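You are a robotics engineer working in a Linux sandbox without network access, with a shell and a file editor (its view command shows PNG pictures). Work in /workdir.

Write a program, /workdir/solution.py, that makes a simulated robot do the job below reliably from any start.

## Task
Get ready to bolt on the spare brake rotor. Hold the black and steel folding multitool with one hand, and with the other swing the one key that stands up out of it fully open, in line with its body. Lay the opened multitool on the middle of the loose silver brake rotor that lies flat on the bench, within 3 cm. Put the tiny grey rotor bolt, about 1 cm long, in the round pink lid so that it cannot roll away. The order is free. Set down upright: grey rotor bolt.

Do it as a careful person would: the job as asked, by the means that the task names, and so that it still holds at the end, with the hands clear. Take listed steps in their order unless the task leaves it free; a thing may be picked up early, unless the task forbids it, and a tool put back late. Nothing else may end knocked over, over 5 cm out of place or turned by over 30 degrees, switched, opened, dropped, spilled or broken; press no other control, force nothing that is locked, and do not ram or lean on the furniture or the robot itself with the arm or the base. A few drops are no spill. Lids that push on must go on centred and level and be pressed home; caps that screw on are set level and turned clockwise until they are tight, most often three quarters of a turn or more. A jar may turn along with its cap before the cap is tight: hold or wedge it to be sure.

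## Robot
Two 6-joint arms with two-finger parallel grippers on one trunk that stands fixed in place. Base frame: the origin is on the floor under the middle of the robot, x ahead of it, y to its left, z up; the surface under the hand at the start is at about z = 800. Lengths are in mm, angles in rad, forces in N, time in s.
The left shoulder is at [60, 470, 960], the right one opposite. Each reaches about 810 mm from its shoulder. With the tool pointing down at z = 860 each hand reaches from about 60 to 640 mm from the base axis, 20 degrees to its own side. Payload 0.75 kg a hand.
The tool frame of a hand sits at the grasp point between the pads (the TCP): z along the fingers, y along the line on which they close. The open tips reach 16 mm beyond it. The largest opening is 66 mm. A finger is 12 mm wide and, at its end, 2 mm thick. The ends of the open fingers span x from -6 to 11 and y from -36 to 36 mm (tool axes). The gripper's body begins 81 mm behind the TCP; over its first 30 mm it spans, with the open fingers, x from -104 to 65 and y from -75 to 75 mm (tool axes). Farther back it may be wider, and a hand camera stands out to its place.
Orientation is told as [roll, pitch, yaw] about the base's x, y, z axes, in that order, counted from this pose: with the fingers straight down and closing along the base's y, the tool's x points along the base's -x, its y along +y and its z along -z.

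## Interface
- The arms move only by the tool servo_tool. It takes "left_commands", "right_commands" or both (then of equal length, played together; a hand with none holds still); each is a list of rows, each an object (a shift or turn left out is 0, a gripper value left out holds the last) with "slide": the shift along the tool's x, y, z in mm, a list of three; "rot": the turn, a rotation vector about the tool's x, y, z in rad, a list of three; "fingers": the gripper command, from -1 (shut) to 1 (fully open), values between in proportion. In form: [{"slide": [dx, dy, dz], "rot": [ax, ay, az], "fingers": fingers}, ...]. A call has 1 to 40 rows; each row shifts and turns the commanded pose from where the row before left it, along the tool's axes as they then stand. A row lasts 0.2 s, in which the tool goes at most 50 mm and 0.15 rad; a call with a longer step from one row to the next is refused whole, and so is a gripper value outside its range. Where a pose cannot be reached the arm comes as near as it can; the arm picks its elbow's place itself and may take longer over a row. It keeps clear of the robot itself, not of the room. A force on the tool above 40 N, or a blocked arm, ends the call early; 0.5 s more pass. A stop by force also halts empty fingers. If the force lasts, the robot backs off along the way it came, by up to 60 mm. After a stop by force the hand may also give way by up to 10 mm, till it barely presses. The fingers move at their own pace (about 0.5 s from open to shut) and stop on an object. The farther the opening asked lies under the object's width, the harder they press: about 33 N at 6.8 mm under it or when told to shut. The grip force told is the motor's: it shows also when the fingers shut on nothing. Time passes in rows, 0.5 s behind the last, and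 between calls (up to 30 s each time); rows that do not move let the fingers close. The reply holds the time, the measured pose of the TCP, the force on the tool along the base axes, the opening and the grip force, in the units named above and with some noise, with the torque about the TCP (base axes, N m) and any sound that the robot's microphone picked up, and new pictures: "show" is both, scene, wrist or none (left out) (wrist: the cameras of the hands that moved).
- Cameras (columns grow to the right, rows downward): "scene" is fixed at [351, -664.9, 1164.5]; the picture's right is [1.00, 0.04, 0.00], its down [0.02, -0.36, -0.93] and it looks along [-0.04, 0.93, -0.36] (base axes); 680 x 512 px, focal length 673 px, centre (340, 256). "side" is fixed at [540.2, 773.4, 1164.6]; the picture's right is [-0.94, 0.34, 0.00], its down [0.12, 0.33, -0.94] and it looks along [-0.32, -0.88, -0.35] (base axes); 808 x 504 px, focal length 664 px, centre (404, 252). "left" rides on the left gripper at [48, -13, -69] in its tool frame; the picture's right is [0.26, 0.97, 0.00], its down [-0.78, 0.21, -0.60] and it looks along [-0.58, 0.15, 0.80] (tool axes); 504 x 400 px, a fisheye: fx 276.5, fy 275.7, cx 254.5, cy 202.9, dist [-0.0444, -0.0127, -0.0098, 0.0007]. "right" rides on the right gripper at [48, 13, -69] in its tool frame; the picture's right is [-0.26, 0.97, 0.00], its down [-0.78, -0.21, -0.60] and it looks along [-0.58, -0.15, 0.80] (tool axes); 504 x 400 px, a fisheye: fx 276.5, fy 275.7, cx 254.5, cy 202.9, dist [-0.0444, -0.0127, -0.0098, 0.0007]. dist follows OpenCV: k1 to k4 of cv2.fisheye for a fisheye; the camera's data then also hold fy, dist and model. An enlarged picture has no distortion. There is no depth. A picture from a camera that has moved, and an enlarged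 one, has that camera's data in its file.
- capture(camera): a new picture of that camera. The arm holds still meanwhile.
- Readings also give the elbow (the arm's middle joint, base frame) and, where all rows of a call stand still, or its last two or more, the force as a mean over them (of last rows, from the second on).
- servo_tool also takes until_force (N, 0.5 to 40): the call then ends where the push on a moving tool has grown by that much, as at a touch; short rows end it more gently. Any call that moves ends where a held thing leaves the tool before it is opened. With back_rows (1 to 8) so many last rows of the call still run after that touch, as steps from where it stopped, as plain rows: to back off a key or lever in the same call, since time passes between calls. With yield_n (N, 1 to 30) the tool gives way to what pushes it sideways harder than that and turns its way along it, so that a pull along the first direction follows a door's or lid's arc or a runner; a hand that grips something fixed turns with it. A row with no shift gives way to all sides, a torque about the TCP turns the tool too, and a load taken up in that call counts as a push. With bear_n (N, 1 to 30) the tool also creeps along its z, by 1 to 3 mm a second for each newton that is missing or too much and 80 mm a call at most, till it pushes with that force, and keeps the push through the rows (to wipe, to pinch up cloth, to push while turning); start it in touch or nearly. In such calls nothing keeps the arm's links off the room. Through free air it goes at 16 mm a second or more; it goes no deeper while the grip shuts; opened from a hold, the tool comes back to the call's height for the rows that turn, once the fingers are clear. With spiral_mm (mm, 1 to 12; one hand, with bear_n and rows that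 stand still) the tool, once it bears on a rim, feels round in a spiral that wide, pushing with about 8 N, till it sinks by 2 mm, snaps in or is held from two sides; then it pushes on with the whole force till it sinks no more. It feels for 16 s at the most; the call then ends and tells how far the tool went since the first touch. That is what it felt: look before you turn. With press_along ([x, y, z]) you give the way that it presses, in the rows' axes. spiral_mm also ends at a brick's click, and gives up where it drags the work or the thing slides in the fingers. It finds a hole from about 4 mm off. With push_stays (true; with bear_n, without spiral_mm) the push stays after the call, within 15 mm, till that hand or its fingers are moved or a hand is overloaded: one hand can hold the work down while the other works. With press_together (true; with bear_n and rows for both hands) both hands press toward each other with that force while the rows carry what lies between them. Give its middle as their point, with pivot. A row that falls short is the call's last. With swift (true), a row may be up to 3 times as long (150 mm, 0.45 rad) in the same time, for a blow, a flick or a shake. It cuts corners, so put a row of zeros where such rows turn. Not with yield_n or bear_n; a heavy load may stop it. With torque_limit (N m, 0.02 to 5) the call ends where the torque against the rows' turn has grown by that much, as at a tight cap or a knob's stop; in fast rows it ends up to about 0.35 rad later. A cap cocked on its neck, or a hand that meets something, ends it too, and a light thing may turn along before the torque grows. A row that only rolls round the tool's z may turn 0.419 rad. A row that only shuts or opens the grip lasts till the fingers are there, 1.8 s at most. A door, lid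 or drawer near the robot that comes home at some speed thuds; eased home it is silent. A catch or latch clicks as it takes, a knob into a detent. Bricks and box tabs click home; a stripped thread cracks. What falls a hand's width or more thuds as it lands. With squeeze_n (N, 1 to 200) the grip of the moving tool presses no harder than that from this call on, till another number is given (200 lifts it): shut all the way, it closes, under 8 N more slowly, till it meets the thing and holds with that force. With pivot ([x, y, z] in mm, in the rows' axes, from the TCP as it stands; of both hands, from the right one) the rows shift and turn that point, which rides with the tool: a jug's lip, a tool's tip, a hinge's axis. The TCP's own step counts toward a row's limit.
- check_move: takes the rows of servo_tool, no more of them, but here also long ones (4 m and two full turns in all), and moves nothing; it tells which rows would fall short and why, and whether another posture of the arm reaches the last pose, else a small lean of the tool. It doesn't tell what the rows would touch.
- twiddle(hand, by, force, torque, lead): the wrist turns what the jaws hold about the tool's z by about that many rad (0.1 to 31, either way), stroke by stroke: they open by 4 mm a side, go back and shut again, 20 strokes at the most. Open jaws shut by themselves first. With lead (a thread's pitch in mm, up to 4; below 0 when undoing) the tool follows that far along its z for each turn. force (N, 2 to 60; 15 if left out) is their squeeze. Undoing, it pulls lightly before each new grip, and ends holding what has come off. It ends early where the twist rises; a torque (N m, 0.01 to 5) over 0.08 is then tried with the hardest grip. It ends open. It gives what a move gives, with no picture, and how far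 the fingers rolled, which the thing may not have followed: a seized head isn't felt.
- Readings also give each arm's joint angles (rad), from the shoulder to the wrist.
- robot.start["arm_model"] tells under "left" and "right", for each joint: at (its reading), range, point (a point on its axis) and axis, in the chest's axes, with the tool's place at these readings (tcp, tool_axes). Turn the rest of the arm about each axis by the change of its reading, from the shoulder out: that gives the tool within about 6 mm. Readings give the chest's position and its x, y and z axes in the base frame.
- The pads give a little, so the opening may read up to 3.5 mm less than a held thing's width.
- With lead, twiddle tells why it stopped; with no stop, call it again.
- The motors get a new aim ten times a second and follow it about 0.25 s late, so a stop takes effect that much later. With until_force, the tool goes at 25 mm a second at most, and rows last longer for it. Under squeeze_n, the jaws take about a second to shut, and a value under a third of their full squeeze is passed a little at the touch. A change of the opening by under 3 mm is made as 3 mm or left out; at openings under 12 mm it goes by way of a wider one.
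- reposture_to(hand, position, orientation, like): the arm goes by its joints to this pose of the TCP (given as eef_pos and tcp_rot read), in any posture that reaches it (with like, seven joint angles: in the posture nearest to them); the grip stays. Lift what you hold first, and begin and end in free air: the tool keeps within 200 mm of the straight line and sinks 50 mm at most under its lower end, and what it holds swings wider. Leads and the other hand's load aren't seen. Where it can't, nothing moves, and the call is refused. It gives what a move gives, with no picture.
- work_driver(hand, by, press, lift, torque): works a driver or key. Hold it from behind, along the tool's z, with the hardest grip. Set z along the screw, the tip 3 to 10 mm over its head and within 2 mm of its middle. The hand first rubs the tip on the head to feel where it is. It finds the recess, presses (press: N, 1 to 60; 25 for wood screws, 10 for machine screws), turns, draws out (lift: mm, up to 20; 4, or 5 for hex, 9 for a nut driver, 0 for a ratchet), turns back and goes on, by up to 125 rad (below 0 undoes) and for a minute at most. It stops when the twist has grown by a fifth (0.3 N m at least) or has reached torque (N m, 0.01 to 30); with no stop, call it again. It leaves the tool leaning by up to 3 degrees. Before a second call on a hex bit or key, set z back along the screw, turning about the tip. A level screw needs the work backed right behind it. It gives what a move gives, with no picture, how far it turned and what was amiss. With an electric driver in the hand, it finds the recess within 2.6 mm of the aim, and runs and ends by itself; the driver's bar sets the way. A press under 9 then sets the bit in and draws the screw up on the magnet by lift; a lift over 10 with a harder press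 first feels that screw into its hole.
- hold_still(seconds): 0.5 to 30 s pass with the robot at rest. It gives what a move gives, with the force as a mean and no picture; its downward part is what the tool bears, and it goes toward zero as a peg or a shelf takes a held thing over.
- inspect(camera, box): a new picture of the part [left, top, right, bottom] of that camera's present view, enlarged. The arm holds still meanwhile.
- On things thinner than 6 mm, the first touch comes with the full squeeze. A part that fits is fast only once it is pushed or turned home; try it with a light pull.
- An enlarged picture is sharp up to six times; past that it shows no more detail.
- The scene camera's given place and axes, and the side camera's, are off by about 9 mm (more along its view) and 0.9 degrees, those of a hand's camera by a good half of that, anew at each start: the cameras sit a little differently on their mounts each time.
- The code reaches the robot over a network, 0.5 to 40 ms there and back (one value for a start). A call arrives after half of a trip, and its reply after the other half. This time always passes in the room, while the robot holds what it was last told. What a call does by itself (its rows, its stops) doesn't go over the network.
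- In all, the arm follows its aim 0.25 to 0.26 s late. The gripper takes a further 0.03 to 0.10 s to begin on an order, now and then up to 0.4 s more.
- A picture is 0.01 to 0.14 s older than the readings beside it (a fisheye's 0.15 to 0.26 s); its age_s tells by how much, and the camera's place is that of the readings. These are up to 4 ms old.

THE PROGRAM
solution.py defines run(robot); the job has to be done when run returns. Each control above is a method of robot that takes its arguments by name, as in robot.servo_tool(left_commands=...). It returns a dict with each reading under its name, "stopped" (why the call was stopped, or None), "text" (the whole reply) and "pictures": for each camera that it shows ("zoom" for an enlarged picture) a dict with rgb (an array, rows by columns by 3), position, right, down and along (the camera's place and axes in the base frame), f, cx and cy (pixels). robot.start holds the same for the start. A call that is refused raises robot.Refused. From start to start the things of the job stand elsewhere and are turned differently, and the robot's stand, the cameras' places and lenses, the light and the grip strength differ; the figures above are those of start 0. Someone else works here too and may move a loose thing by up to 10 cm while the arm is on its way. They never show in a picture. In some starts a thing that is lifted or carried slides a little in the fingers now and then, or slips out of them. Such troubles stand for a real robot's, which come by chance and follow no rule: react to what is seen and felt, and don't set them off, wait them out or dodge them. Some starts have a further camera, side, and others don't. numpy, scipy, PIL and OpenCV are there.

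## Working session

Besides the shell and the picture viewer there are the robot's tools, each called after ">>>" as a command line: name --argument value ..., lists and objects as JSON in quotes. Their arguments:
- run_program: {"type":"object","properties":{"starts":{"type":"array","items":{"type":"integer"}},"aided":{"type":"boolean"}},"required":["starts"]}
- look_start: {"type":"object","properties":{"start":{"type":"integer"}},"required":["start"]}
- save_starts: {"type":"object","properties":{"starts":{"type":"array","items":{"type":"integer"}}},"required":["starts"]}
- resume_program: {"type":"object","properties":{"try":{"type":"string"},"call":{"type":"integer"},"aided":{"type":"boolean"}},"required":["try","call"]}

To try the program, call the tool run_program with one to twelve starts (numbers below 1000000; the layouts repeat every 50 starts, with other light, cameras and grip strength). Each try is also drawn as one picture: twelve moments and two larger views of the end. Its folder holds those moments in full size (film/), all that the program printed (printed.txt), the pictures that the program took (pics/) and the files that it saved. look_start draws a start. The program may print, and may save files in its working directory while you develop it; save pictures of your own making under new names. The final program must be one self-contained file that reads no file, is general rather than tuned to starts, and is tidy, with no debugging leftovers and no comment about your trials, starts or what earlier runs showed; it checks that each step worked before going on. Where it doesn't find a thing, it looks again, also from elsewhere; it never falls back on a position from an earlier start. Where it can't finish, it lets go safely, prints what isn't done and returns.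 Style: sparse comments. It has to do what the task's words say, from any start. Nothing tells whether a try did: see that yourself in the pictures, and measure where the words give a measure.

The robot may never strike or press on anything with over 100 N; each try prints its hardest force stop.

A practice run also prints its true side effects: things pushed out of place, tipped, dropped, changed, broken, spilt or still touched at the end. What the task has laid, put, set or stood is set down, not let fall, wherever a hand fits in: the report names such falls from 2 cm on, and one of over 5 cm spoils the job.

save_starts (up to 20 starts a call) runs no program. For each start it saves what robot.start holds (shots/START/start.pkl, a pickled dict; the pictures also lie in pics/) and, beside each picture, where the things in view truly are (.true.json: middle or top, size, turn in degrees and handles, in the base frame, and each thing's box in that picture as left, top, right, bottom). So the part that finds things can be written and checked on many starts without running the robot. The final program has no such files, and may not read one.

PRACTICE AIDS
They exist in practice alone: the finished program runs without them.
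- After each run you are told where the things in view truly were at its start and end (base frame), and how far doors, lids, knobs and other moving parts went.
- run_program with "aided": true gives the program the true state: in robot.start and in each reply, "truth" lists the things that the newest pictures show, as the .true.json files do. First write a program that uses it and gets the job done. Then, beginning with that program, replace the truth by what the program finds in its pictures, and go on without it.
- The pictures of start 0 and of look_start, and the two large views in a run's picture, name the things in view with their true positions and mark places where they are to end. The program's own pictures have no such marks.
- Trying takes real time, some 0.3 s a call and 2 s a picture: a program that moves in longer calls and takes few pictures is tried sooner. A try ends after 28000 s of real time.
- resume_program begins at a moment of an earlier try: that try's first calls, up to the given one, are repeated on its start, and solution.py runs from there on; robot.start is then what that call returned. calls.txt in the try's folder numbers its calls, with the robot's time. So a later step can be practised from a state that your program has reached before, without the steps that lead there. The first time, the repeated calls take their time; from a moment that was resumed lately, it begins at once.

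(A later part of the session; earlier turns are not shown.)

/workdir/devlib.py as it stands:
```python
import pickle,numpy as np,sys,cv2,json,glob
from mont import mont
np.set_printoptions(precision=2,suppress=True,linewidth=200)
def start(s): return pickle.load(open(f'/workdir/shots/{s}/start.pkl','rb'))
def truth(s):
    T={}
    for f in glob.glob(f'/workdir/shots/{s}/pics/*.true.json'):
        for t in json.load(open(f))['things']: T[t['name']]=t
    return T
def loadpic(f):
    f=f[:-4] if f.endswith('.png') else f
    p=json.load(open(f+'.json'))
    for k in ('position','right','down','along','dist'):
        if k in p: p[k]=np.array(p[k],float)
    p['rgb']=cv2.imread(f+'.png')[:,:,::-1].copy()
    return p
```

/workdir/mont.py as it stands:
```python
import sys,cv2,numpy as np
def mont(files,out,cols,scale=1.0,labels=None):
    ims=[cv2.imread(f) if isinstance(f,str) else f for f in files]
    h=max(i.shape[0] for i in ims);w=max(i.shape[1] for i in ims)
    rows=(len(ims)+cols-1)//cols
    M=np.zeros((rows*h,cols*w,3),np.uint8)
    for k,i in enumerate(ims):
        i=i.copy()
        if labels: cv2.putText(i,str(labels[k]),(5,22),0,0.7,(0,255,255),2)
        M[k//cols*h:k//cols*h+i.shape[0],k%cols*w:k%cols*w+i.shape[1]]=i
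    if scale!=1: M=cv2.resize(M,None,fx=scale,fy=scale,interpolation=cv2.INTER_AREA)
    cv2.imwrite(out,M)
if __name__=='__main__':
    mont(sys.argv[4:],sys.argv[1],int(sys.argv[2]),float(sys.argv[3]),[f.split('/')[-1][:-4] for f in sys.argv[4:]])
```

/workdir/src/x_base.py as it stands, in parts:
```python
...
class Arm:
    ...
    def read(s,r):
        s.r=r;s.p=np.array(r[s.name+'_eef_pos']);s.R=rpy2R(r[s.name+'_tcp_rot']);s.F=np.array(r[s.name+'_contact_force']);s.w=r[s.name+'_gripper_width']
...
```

View /workdir/v/a.png

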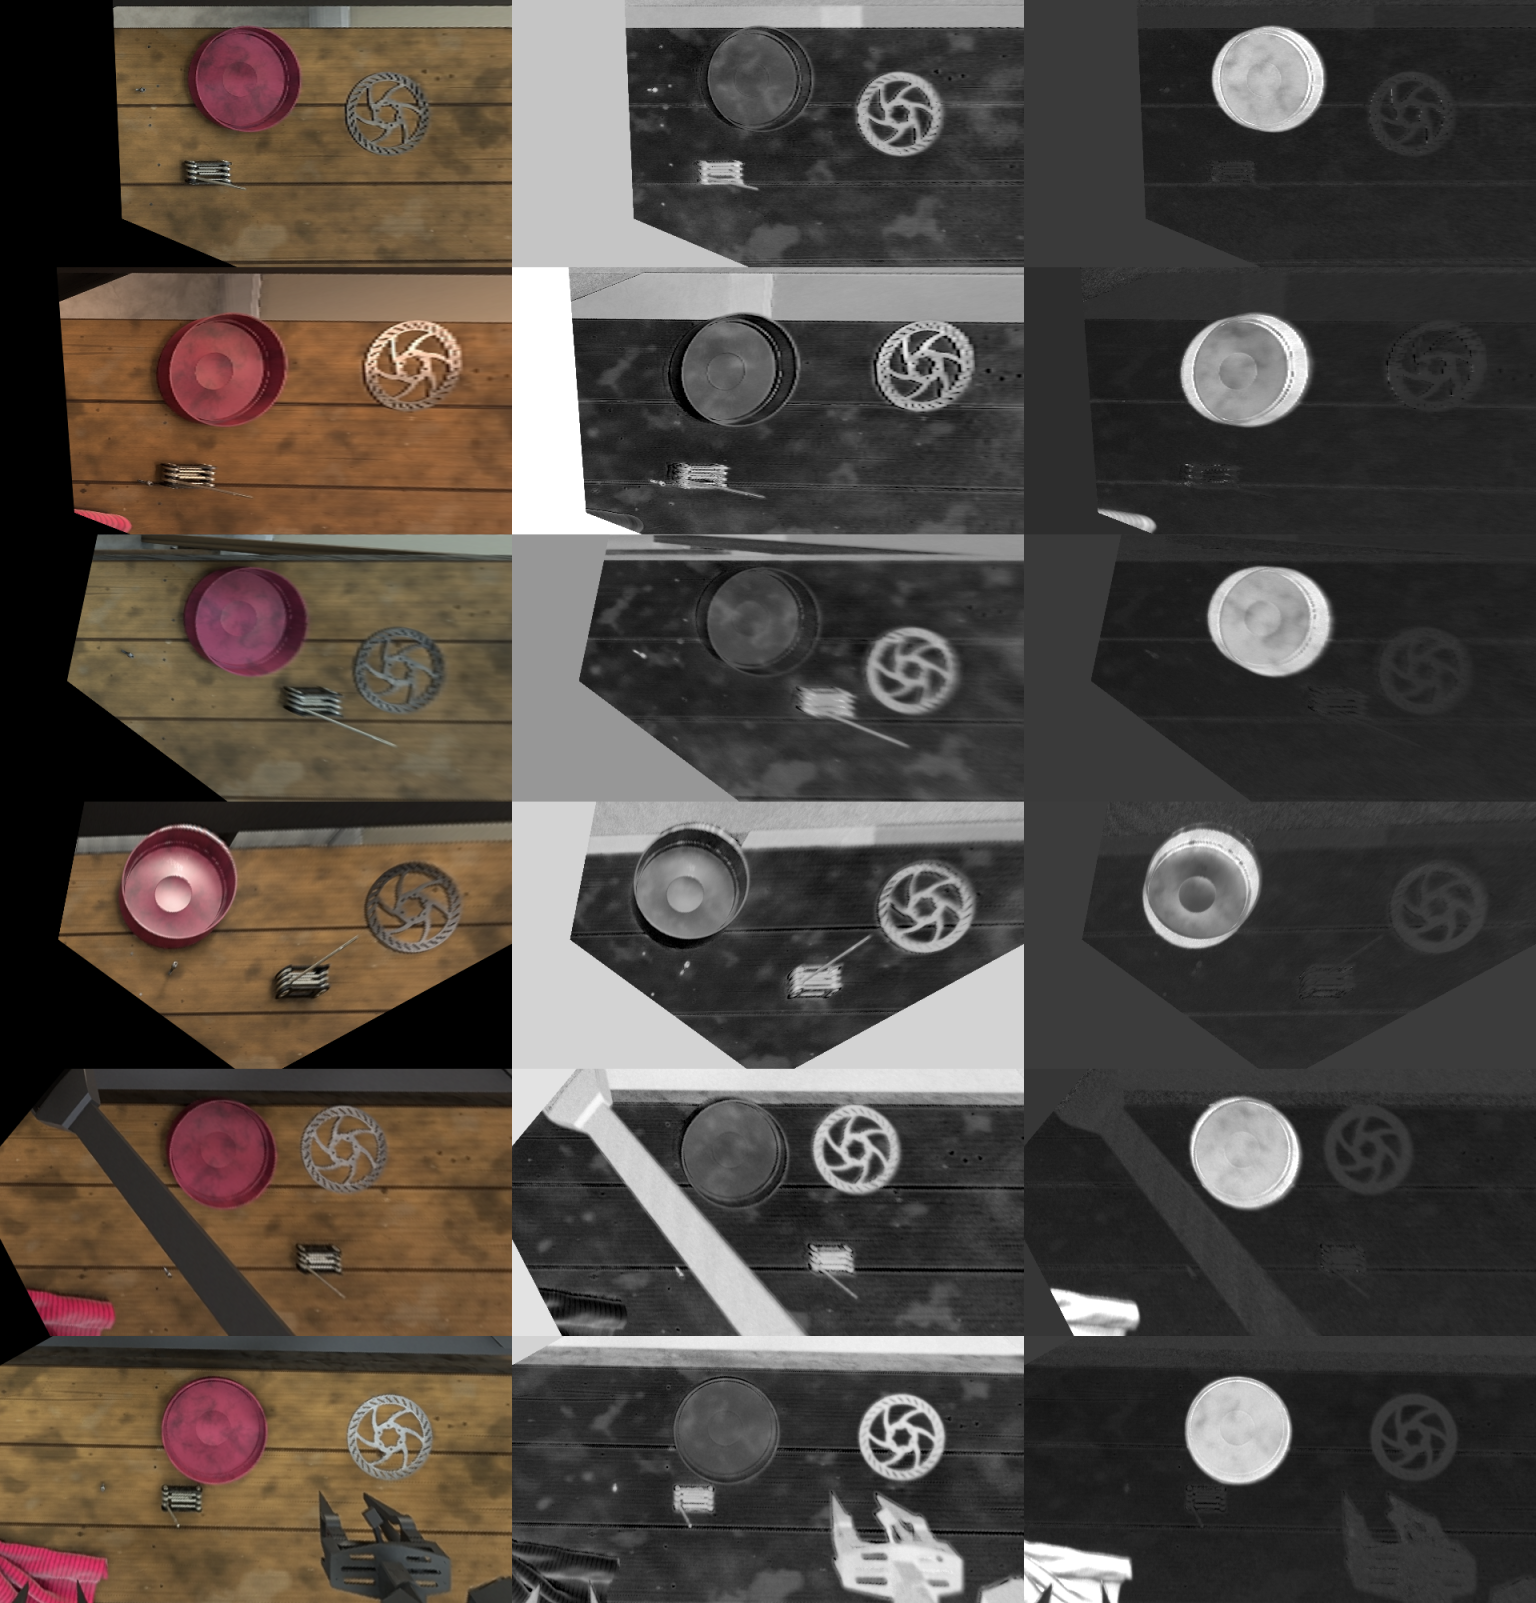

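```bash
cd /workdir; cat > src/a_geom.py <<'E'
import cv2
import numpy as np
from scipy.spatial.transform import Rotation

BENCH = 800.0
UP = np.array([0.0, 0.0, 1.0])
TOOL_DOWN = np.diag([-1.0, 1.0, -1.0])
rad = np.radians
norm = np.linalg.norm


def turn(vector):
    return Rotation.from_rotvec(vector).as_matrix()


def turn_of(matrix):
    return Rotation.from_matrix(matrix).as_rotvec()


def unit(vector):
    return np.asarray(vector, float) / norm(vector)


def heading(angle):
    return np.array([np.cos(angle), np.sin(angle), 0.0])


class Pose:
    def __init__(self, p=(0, 0, 0), R=np.eye(3)):
        self.p, self.R = np.array(p, float), np.array(R, float)

    def __call__(self, points):
        return np.asarray(points, float) @ self.R.T + self.p

    def __matmul__(self, other):
        return Pose(self(other.p), self.R @ other.R)

    def inverse(self):
        return Pose(-self.R.T @ self.p, self.R.T)

    def moved(self, shift):
        return Pose(self.p + shift, self.R)

    @property
    def yaw(self):
        return np.arctan2(self.R[1, 0], self.R[0, 0])

    @property
    def tilt(self):
        return np.arccos(np.clip(self.R[2, 2], -1, 1))


def flat(p, yaw=0.0):
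    return Pose(p, turn(UP * yaw))
E
cat > src/b_view.py <<'E'


# ---------------------------------------------------------------- pictures

class View:
    """A picture with its camera."""

    def __init__(self, data, shift=0.0):
        self.rgb = data["rgb"]
        self.h, self.w = self.rgb.shape[:2]
        self.eye = np.array(data["position"], float) + shift
        self.axes = np.array([data["right"], data["down"], data["along"]], float)
        self.f = np.array([data["f"], data.get("fy", data["f"])], float)
        self.centre = np.array([data["cx"], data["cy"]], float) - 0.5
        self.dist = data["dist"] if data.get("model") == "fisheye" else None
        r, g, b = np.moveaxis(np.log(self.rgb.astype(np.float32) + 8), -1, 0)
        self.tones = np.dstack([(r + g + b) / 3, b - r, r + b - 2 * g])  # light, grey, pink

    def project(self, points):
        c = (np.asarray(points, float) - self.eye) @ self.axes.T
        if self.dist is None:
            return self.centre + self.f * c[..., :2] / np.maximum(c[..., 2:], 1.0)
        r = np.maximum(norm(c[..., :2], axis=-1, keepdims=True), 1e-9)
        angle = np.minimum(np.arctan2(r, c[..., 2:]), 1.3)
        bent = angle * (1 + sum(k * angle ** (2 * i + 2) for i, k in enumerate(self.dist)))
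        return self.centre + self.f * c[..., :2] * bent / r

    def ray(self, pixel):
        d = (np.asarray(pixel, float) - self.centre) / self.f
        if self.dist is not None:
            d = cv2.fisheye.undistortPoints(d.reshape(1, 1, 2), np.eye(3), np.array(self.dist, float)).ravel()
        return unit(np.append(d, 1.0) @ self.axes)

    def inside(self, pixels, margin=2):
        u, v = pixels[..., 0], pixels[..., 1]
        ok = (u > margin) & (v > margin) & (u < self.w - 1 - margin) & (v < self.h - 1 - margin)
        if self.dist is not None:
            ok &= norm((pixels - self.centre) / self.f, axis=-1) < 0.9
        return ok

    def scale(self, point):
        """Pixels for a millimetre at that point."""
        d = np.asarray(point, float) - self.eye
        return self.f[0] / (norm(d) if self.dist is not None else max(d @ self.axes[2], 1.0))


def sample(image, pixels, mode=cv2.INTER_LINEAR):
    pixels = np.asarray(pixels, np.float32)
    grid = pixels.reshape(len(pixels), -1, 2)
    out = cv2.remap(image, grid, None, mode, borderMode=cv2.BORDER_REPLICATE)
    return out.reshape(pixels.shape[:-1] + image.shape[2:])


# ---------------------------------------------------------------- shapes, as lists of convex parts

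WOOD, BLACK, STEEL, PINK, HIDDEN = range(5)
TONES = np.array([[0, 0, 0], [-0.8, 0.55, 0.1], [0.3, 0.45, 0.05], [-0.2, 0.15, 1.1], [0, 0, 0]], np.float32)
TONE_WEIGHT = np.array([1.0, 2.5, 1.5], np.float32)


def ring(centre, axis, radius, n=20):
    axis = unit(axis)
    u = unit(np.cross(axis, UP if abs(axis[2]) < 0.9 else [1.0, 0, 0]))
    a = np.linspace(0, 2 * np.pi, n, endpoint=False)[:, None]
    return np.asarray(centre, float) + radius * (np.cos(a) * u + np.sin(a) * np.cross(axis, u))


def rod(a, b, radius, n=20):
    axis = np.subtract(b, a)
    return np.vstack([ring(a, axis, radius, n), ring(b, axis, radius, n)])


def block(xs, ys, zs):
    return np.array([[x, y, z] for x in xs for y in ys for z in zs], float)


# The multitool's frame: x toward the hinge of the standing key, z up, origin in the middle of the body.
HINGE = np.array([31.0, 8.1, 0.0])
KEY_LENGTH = 50.0


def key_way(angle):
    return np.array([-np.cos(angle), 0.0, np.sin(angle)])


def key_part(angle):
    return rod(HINGE + 6 * key_way(angle), HINGE + KEY_LENGTH * key_way(angle), 2.2, 10), STEEL


def multitool_parts(angle=None):
    parts = []
    for side in (-1, 1):
        ys = (side * 16.6, side * 19.5)
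        parts += [(block((x, x + 13.5), ys, (-5.8, 5.8)), BLACK) for x in np.arange(-27, 27, 13.5)]
        for x in (-31, 31):
            parts.append((rod([x, ys[0], 0], [x, ys[1], 0], 7.0), BLACK))
            parts.append((rod([x, ys[1], 0], [x, side * 20.9, 0], 4.2), STEEL))
    for slot, radius in enumerate((1.65, 2.2, 2.25, 2.75, None, 1.35)):
        y, x = 5.4 * slot - 13.5, -31 if slot % 2 else 31
        parts.append((rod([x, y - 2.3, 0], [x, y + 2.3, 0], 5.9), STEEL))
        parts.append((rod([-x, y - 2.5, 0], [-x, y + 2.5, 0], 4.0), BLACK))
        if radius:
            ends = np.sign(x) * np.linspace(25, -18, 4)
            parts += [(rod([a, y, 0], [b, y, 0], radius, 8), STEEL) for a, b in zip(ends, ends[1:])]
    return parts + ([] if angle is None else [key_part(angle)])


def placed(parts, pose):
    return [(pose(points), stuff) for points, stuff in parts]


def paint(parts, eye, project, shape):
    """Index of the nearest part at each pixel (-1: none), and each part's outline."""
    index = np.full(shape, -1, np.int16)
    hulls = {}
    for i in np.argsort([-norm(points.mean(0) - eye) for points, _ in parts]):
        pixels = np.clip(project(parts[i][0]), -3000, 3000)
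        hulls[i] = cv2.convexHull(pixels.astype(np.float32), returnPoints=False).ravel()
        cv2.fillConvexPoly(index, np.round(pixels[hulls[i]] * 8).astype(np.int32), int(i), shift=3)
    return index, hulls


def edges(view, parts, ground=WOOD, spacing=3.0):
    """Visible borders between unlike stuffs: points in space, outward normals in the picture, tone steps."""
    index, hulls = paint(parts, view.eye, view.project, (view.h, view.w))
    stuffs = np.array([stuff for _, stuff in parts] + [ground])
    points, ahead, owner = [], [], []
    for i, hull in hulls.items():
        loop = parts[i][0][np.append(hull, hull[0])]
        run = np.append(0, np.cumsum(norm(np.diff(view.project(loop), axis=0), axis=1)))
        if stuffs[i] == HIDDEN or not spacing < run[-1] < 20000:
            continue
        at = np.arange(spacing / 2, run[-1], spacing)
        points.append(np.stack([np.interp(at, run, c) for c in loop.T], -1))
        ahead.append(np.stack([np.interp(at + 0.2, run, c) for c in loop.T], -1))
        owner.append(np.full(len(at), i))
    if not points:
        return np.zeros((0, 3)), np.zeros((0, 2)), np.zeros((0, 3))
    points, owner = np.vstack(points), np.concatenate(owner)
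    pixels = view.project(points)
    along = view.project(np.vstack(ahead)) - pixels
    normals = along[:, ::-1] * [1, -1] / np.maximum(norm(along, axis=1, keepdims=True), 1e-9)
    inner = sample(index, pixels - normals, cv2.INTER_NEAREST)
    outer = stuffs[sample(index, pixels + 2.5 * normals, cv2.INTER_NEAREST)]
    keep = view.inside(pixels, 4) & (inner == owner) & (outer != stuffs[owner]) & (outer != HIDDEN)
    return points[keep], normals[keep], (TONES[outer] - TONES[stuffs[owner]])[keep]


def match_edges(view, points, normals, steps, reach):
    """Offset of the best fitting tone step along each normal, and its strength (1: as expected)."""
    offsets = np.arange(-reach - 2, reach + 3)
    profile = sample(view.smooth, view.project(points)[:, None] + offsets[:, None] * normals[:, None])
    weights = steps * TONE_WEIGHT ** 2
    profile = np.einsum("nkc,nc->nk", profile, weights / np.sum(weights * steps, 1, keepdims=True))
    rise = profile[:, 2:] - profile[:, :-2]
    favour = np.exp(-0.5 * (offsets[2:-2] / (0.8 * reach)) ** 2)
    best = np.argmax(np.minimum(rise[:, 1:-1], 0.8) * favour + 0.01 * rise[:, 1:-1], 1) + 1
    a, b, c = (rise[np.arange(len(best)), best + k] for k in (-1, 0, 1))
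    fine = np.clip(0.5 * (c - a) / np.maximum(2 * b - a - c, 1e-3), -1, 1)
    return offsets[best + 1] + fine, 2 * b


def fit(view, parts, pose, freedom, reaches=(8, 5, 3, 2, 2), hidden=(), ground=WOOD):
    """Moves the shape onto the picture's edges. freedom: expected error of x, y, z and of three turns.
    Returns the pose and the share of its edges that were found."""
    view.smooth = cv2.GaussianBlur(view.tones, (0, 0), 0.8)
    first, freedom, share = pose, np.array(freedom, float), 0.0
    for reach in reaches:
        points, normals, steps = edges(view, placed(parts, pose) + list(hidden), ground)
        if len(points) < 12:
            return pose, 0.0
        offset, strength = match_edges(view, points, normals, steps, reach)
        arm, pixels = points - pose.p, view.project(points)
        moves = [*np.eye(3), *(np.cross(axis, arm) for axis in np.eye(3))]
        slope = np.stack([np.sum((view.project(points + 0.01 * m) - pixels) * normals, 1) for m in moves], 1) * 100
        gone = np.append(pose.p - first.p, turn_of(pose.R @ first.R.T))
        step = np.zeros(6)
        for spread in (reach, reach / 2, reach / 3, reach / 4):
            miss = offset - slope @ step
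            weight = np.clip(strength, 0, 1) / (1 + (miss / max(spread, 0.7)) ** 2) ** 2 / max(reach, 3)
            step = np.linalg.solve(slope.T @ (slope * weight[:, None]) + np.diag(freedom ** -2.0),
                                   slope.T @ (offset * weight) - gone / freedom ** 2)
        pose = Pose(pose.p + step[:3], turn(step[3:]) @ pose.R)
        share = np.mean((np.abs(offset - slope @ step) < 1.5) & (strength > 0.3))
    return pose, share
E
cat >> devlib.py <<'E'
def load(*names):
    src=''.join(open(f'/workdir/src/{n}.py').read() for n in names)
    open('/workdir/_dev.py','w').write(src)
def overlay(M,view,parts,k=2,crop=True,ground=0):
    pts,n,st=M.edges(view,parts,ground)
    im=cv2.resize((255*(view.rgb[...,::-1]/255.)**0.7).astype('u1'),None,fx=k,fy=k,interpolation=cv2.INTER_CUBIC)
    uv=(view.project(pts)+0.5)*k-0.5
    for u,v in uv: cv2.circle(im,(int(u*8),int(v*8)),6,(0,255,0),-1,cv2.LINE_AA,3)
    if crop and len(uv):
        a=np.maximum(uv.min(0)-25,0).astype(int);b=(uv.max(0)+25).astype(int)
        im=im[a[1]:b[1],a[0]:b[0]]
    return im
E
cat > t3.py <<'E'
from devlib import *
load('a_geom','b_view')
import _dev as M
from _dev import *
import time
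ims=[]
for f in ['006_start0/pics/%03d_zoom'%i for i in (7,13,19,25,31,37)]:
    v=View(loadpic('runs/'+f));P=flat([504,-90,807],-np.pi/2);parts=multitool_parts(rad(70))
    idx,_=paint(placed(parts,P),v.eye,v.project,(v.h,v.w))
    st=np.array([s for _,s in parts]+[0]);tm=TONES[st[idx]]*TONE_WEIGHT
    ys,xs=np.nonzero(idx>=0);y0,y1,x0,x1=max(ys.min()-10,0),ys.max()+10,max(xs.min()-10,0),xs.max()+10
    r=cv2.matchTemplate(cv2.GaussianBlur(v.tones*TONE_WEIGHT,(0,0),3),cv2.GaussianBlur(tm[y0:y1,x0:x1],(0,0),3),cv2.TM_CCOEFF_NORMED)
    _,sc,_,(x,y)=cv2.minMaxLoc(r)
    uv=v.project(P.p)+[x-x0,y-y0];P0=Pose(v.eye+v.ray(uv)*norm(P.p-v.eye),P.R)
    t=time.time()
    Q,sh=fit(v,parts,P0,[10,10,10,.1,.1,.1],(12,10,8,6,4,3,2,2,2))
    print(f,round(sc,2),round(sh,2),Q.p-P.p,np.degrees(turn_of(Q.R@P.R.T)),round(time.time()-t,2))
    ims.append(overlay(M,v,placed(parts,Q)))
mont(ims,'v/a.png',3)
E
python3 t3.py
```

```text
006_start0/pics/007_zoom 0.69 0.83 [11.24 -3.13 -6.15] [-3.   -3.78  4.43] 0.04
006_start0/pics/013_zoom 0.66 0.8 [11.37 -8.11 -9.85] [-2.75 -4.13  3.17] 0.04
006_start0/pics/019_zoom 0.67 0.93 [ 2.34 18.19  8.52] [-3.98 -2.68  6.33] 0.04
006_start0/pics/025_zoom 0.54 0.76 [ 9.26  7.6  -3.48] [-4.   -3.2   5.48] 0.04
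006_start0/pics/031_zoom 0.62 0.68 [ -9.22   5.86 -15.25] [-4.83 -3.56  5.01] 0.04
006_start0/pics/037_zoom 0.54 0.85 [  1.11  -2.82 -14.06] [-4.25 -4.32  5.12] 0.05
```

View /workdir/v/a.png

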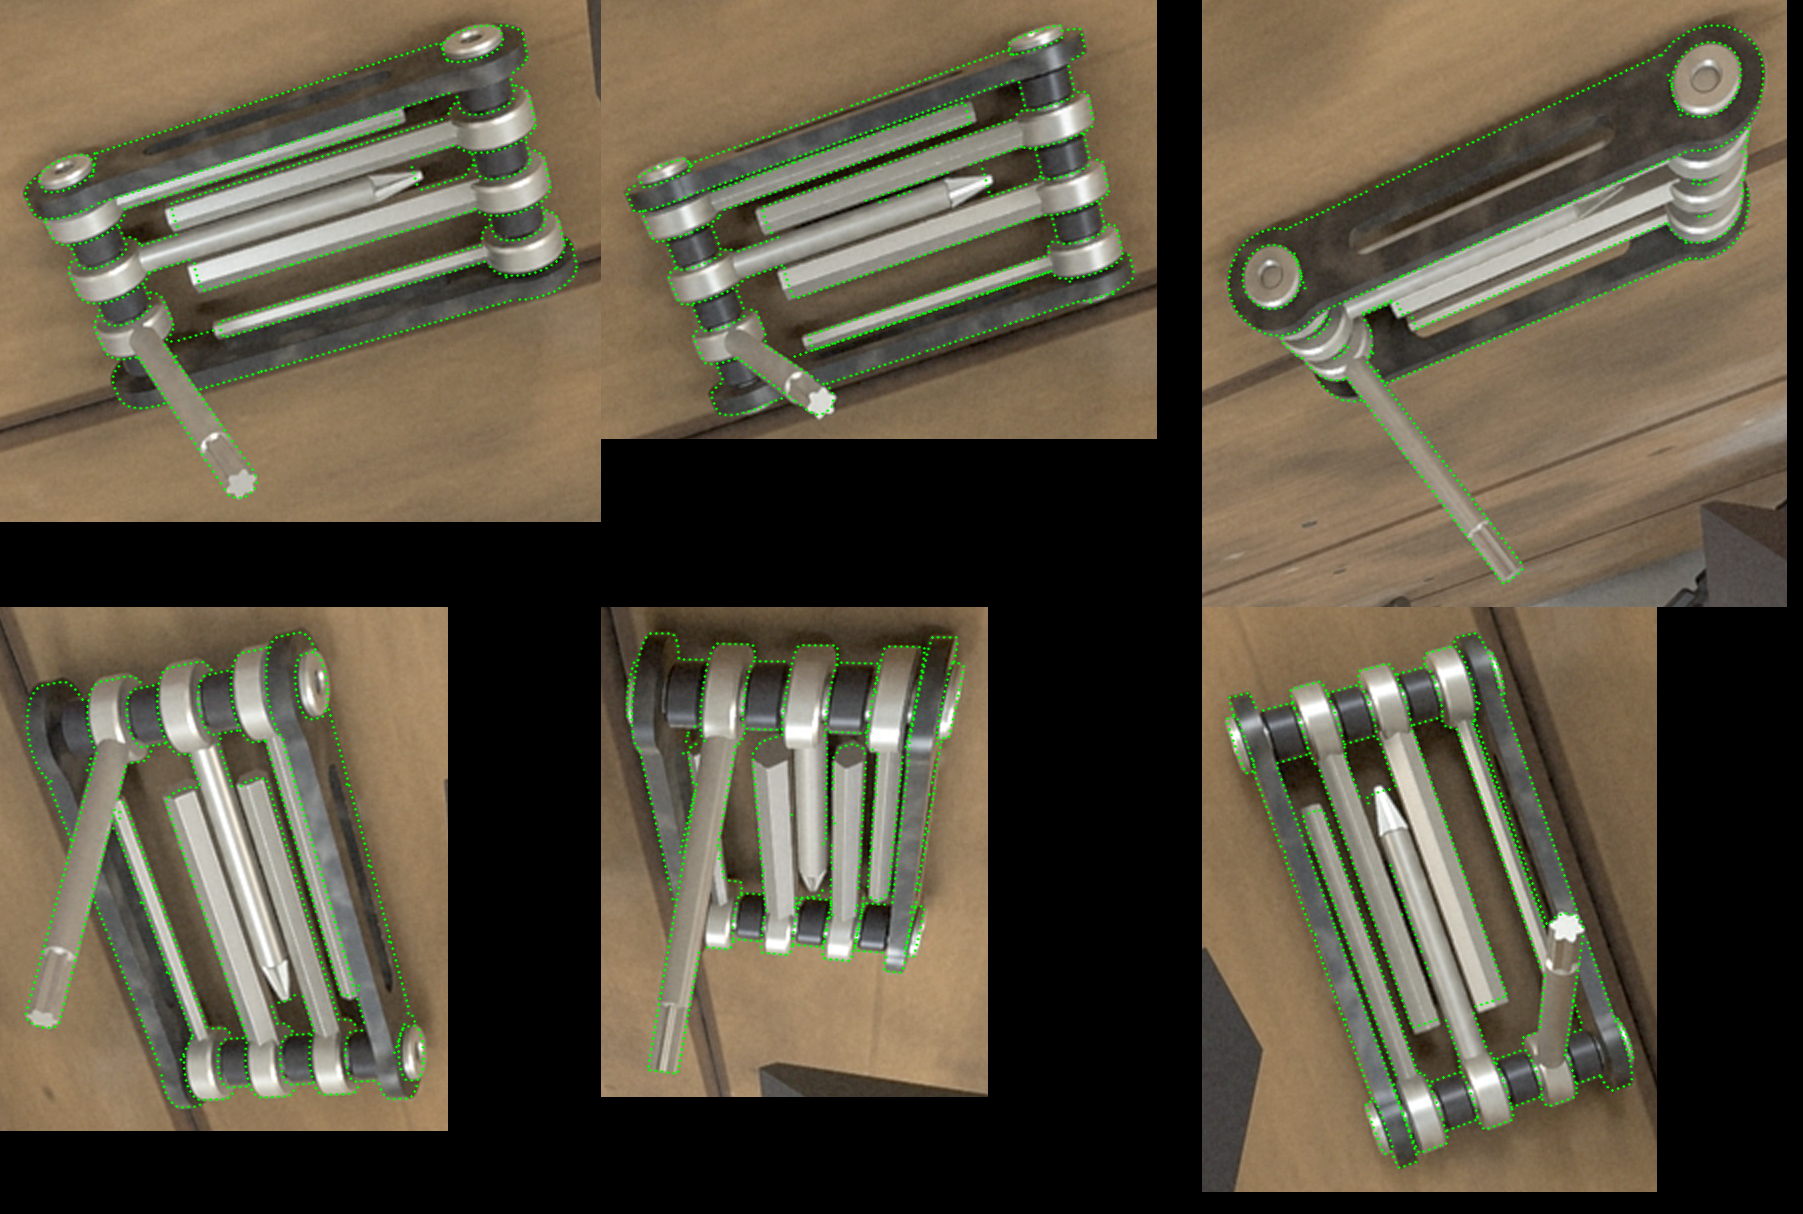

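```bash
cd /workdir; cat > t4.py <<'E'
from devlib import *
load('a_geom','b_view')
import _dev as M
from _dev import *
from scipy.optimize import least_squares
# tool frame from the camera's axes and nominal mount
d=start(0);Rt=Rotation.from_euler('xyz',d['right_tcp_rot']).as_matrix()@TOOL_DOWN
c=d['pictures']['right'];Ac=np.array([c['right'],c['down'],c['along']])@Rt
print(Ac)
def tv(f):
    p=loadpic(f);p['position']=np.array([48,12.7,-69.2]);p['right'],p['down'],p['along']=Ac
    return View(p)
data=[(tv('runs/006_start0/pics/%03d_zoom'%i),w) for i,w in ((42,66),(43,66),(45,19.3),(47,0))]
def fingers(w,q):
    a,b,t,sa,sb,sy,gap,sy2=q[:8];L=30
    out=[]
    for s in (-1,1):
        y=w/2+gap
        out.append((np.array([[x,s*(y+yy),16] for x in (a,b) for yy in (0,t)]+[[x,s*(y+yy),16-L] for x in (a-sa*L,b+sb*L) for yy in (sy2*L,t+sy*L)]),BLACK))
    return out
q=np.array([-2,5,1,.3,.3,.3,0,0]);sh=np.zeros(3)
for v,w in data: v.smooth=cv2.GaussianBlur(v.tones,(0,0),1)
def P(x): return np.array([*(-x[0]/2+0,x[0]/2),*x[1:7]]),x[7:10]
x=np.array([7,1,.3,.3,.3,0,0, 6,0,0.])
for reach in (40,30,20,12,8,5,3,3):
    obs=[]
    q,sh=P(x)
    for v,w in data:
        parts=placed(fingers(w,q),Pose(sh));pts,n,st=edges(v,parts)
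        k=pts[:,2]>sh[2]-8;pts,n,st=pts[k],n[k],st[k]
        off,s=match_edges(v,pts,n,st,reach)
        obs.append((v.project(pts)+n*off[:,None])[s>0.4])
    def res(x):
        q,sh=P(x);r=[]
        for (v,w),o in zip(data,obs):
            hs=[cv2.convexHull(v.project(p+sh).astype('f4')) for p,_ in fingers(w,q)]
            r+=[max(cv2.pointPolygonTest(h,(float(a),float(b)),True) for h in hs) for a,b in o]
        return np.array(r+[x[6]*30])
    s=least_squares(res,x,loss='cauchy',f_scale=max(1,reach/4),diff_step=None,x_scale=[1,1,.05,.05,.05,1,.05,1,1,1],jac=lambda x:np.stack([(res(x+e)-res(x-e))/(2*e.max()) for e in np.diag([.05,.05,.003,.003,.003,.05,.003,.05,.05,.05])],1),max_nfev=15)
    x=s.x;print(reach,np.round(x,3).tolist(),np.median(abs(s.fun)),len(s.fun))
q,sh=P(x)
mont([overlay(M,v,placed(fingers(w,q),Pose(sh)),1,False) for v,w in data],'v/a.png',4,0.9)
E
python3 t4.py
```

```text
[[-0.26  0.97 -0.  ]
 [-0.78 -0.21 -0.6 ]
 [-0.58 -0.15  0.8 ]]
40 [10.229, 0.327, 0.408, 0.317, 0.179, -0.212, 0.129, -1.52, -4.483, 6.529] 0.3622756198372313 333
30 [10.092, 1.195, 0.374, 0.17, 0.505, -0.024, 0.106, -1.337, -4.156, 6.25] 0.8531529913804053 632
20 [10.063, 1.11, 0.374, 0.209, 0.419, -0.117, 0.106, -1.113, -4.049, 5.878] 1.9874736996276519 834
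12 [10.216, 0.685, 0.373, 0.194, 0.434, -0.025, 0.105, -1.259, -4.159, 6.268] 1.0205874865934284 798
8 [10.264, 0.4, 0.371, 0.191, 0.444, 0.014, 0.104, -1.332, -4.202, 6.436] 0.833454911917731 786
5 [10.23, 0.281, 0.369, 0.193, 0.45, 0.043, 0.103, -1.459, -4.245, 6.581] 0.5020280100366659 676
3 [10.226, 0.245, 0.369, 0.193, 0.453, 0.051, 0.103, -1.501, -4.258, 6.629] 0.409731152077015 645
3 [10.208, 0.271, 0.368, 0.195, 0.451, 0.05, 0.103, -1.515, -4.259, 6.627] 0.3803782435269724 641
```

View /workdir/v/a.png

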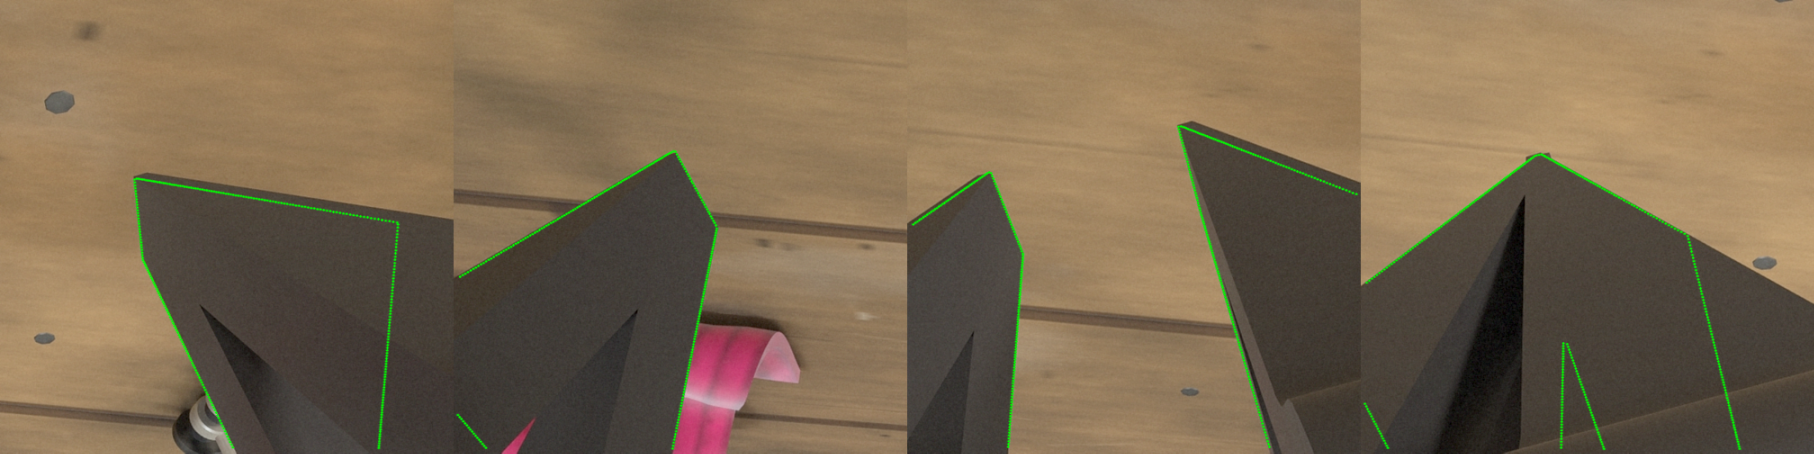

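```bash
cd /workdir; cat > src/x_arm.py <<'E'

np.set_printoptions(precision=1,suppress=True,linewidth=200)
import pickle
def wrap(a):
    return (a + np.pi) % (2 * np.pi) - np.pi

def tool_axes(yaw, tilt=0.0):
    """Fingers down, then leant by tilt toward the heading yaw, which is the side of the big bracket."""
    return turn(UP * yaw) @ TOOL_DOWN @ turn([0, -tilt, 0])

class Arm:
    def __init__(self, robot, name):
        self.robot, self.name = robot, name
        model = robot.start["arm_model"][name]
        shoulder, elbow, wrist, tcp = (np.array(p) for p in (*np.array(model["point"])[[1, 3, 5]], model["tcp"]))
        self.shoulder = shoulder + robot.start["chest position"]
        self.links = norm(elbow - shoulder), norm(wrist - elbow), norm(tcp - wrist)
        self.read(robot.start)
        self.aim = self.pose
        self.full = View(robot.start['pictures'][name])
        self.mount = self.pose.inverse() @ Pose(self.full.eye, self.full.axes.T)

    def read(self, reply):
        self.reply = reply
        axes = Rotation.from_euler("xyz", reply[self.name + "_tcp_rot"]).as_matrix() @ TOOL_DOWN
        self.pose = Pose(reply[self.name + "_eef_pos"], axes)
        self.width = reply[self.name + "_gripper_width"]
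        self.force = np.array(reply[self.name + "_contact_force"])

    def posture(self, pose):
        upper, fore, hand = self.links
        z = pose.R[:, 2]
        span = pose.p - hand * z - self.shoulder
        reach = norm(span)
        side = unit(np.cross(UP, span))
        bend = np.arccos(np.clip((fore ** 2 + reach ** 2 - upper ** 2) / (2 * fore * reach), -1, 1))
        forearm = turn(side * bend) @ unit(span)
        axis = unit(np.cross(forearm, z))
        twist = np.arctan2(np.cross(side, axis) @ forearm, side @ axis)
        roll = np.arctan2(np.cross(axis, pose.R[:, 1]) @ z, axis @ pose.R[:, 1])
        return reach, twist, np.arccos(np.clip(forearm @ z, -1, 1)), roll

    def split(self, pose):
        lean = np.cross(-UP, pose.R[:, 2])
        lean *= np.arccos(np.clip(-pose.R[2, 2], -1, 1)) / max(norm(lean), 1e-9)
        ahead = np.arctan2(*(pose.p - self.shoulder)[1::-1])
        yaw = Pose(pose.p, turn(-lean) @ pose.R @ TOOL_DOWN).yaw
        return np.array([*pose.p, *lean, ahead + wrap(yaw - ahead)])

    def path(self, goal, speed=30.0):
        a, b = self.split(self.aim), self.split(goal)
        n = int(max(1, np.ceil(norm((b - a)[:3]) / speed), np.ceil(norm((b - a)[3:]) / 0.12)))
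        return [Pose(s[:3], turn(s[3:6]) @ tool_axes(s[6])) for s in np.linspace(a, b, n + 1)[1:]]

    def follow(self, poses, opening=None, **options):
        for i in range(0, len(poses), 40):
            rows = []
            for pose in poses[i:i + 40]:
                step = self.aim.inverse() @ pose
                rows.append({"slide": step.p.tolist(), "rot": turn_of(step.R).tolist()})
                if opening is not None:
                    rows[-1]["fingers"] = opening / 33.0 - 1
                self.aim = pose
            self.read(self.robot.servo_tool(**{self.name + "_commands": rows}, **options))
            r=self.reply
            print(self.name[0],r['time_s'],'aim',self.aim.p,'err',self.pose.p-self.aim.p,np.degrees(turn_of(self.pose.R@self.aim.R.T)),'F',self.force,'w',self.width,r[self.name+'_finger_force'],r['stopped'] or '')
            extra=[l for l in r['text'].split('\n') if not l.startswith(('left_','right_','chest','time_s','left joints','right joints'))]
            if extra: print('    ',extra)
            if self.reply["stopped"]:
                self.aim = self.pose
                break
        return self.reply

    def go(self, goal, speed=30.0, **options):
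        return self.follow(self.path(goal, speed), **options)

    def hold(self,n=2,**o):
        return self.follow([self.aim]*n,**o)

    def zoom(self, point, radius):
        v=self.full;cam=self.pose@self.mount
        v.eye,v.axes=cam.p,cam.R.T
        u=v.project(point);h=np.clip(v.scale(point)*radius,25,190)
        u=np.clip(u,h,[v.w-h,v.h-h])
        return self.robot.inspect(camera=self.name,box=[int(x) for x in (*(u-h),*(u+h))])['pictures']['zoom']
E
cat > src/e3.py <<'E'
def run(robot):
    T={t['name']:t for t in robot.start['truth']}
    m=np.array(T['folding multitool']['centre'])
    A={h:Arm(robot,h) for h in ('left','right')}
    log=[]
    park={'left':Pose([330,430,960],tool_axes(0)),'right':Pose([330,-430,960],tool_axes(0))}
    for h in A: A[h].go(park[h])
    for h,a in A.items():
        az=np.arctan2(*(m-a.shoulder)[1::-1])
        a.go(Pose([*(m-heading(az)*170)[:2],930],tool_axes(az)))
        for w in (66,44,22):
            a.hold(3,opening=w)
            log.append(('finger',h,a.reply,a.zoom(a.pose([0,0,14]),w/2+12)))
        a.hold(1,opening=66)
        def shot(tag):
            a.hold(1)
            log.append((tag,h,a.reply,a.zoom(m,70)))
        for back,side,z,dy,tilt in ((150,0,900,0,0),(100,60,890,0,.3),(100,-60,890,0,.3),(200,0,930,0,0),(120,0,950,0,0.2),(120,0,890,.8,0),(120,0,890,-.8,0)):
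            g=Pose([*(m-heading(az)*back+heading(az+np.pi/2)*side)[:2],z],tool_axes(az+dy,tilt))
            if a.posture(g)[0]>585: print('skip');continue
            a.go(g);shot('far')
        g=Pose([*(m-heading(az)*110)[:2],880],tool_axes(az,.3))
        for d in np.vstack([np.eye(3),-np.eye(3)]):
            a.go(g.moved(d*15));a.go(g);shot('back')
        a.go(park[h])
    for e in log: e[2].pop('pictures',None)
    pickle.dump((T,log),open('log.pkl','wb'))
E
cat src/a_geom.py src/b_view.py src/x_arm.py src/e3.py > solution.py
```

```text
(no output)
```

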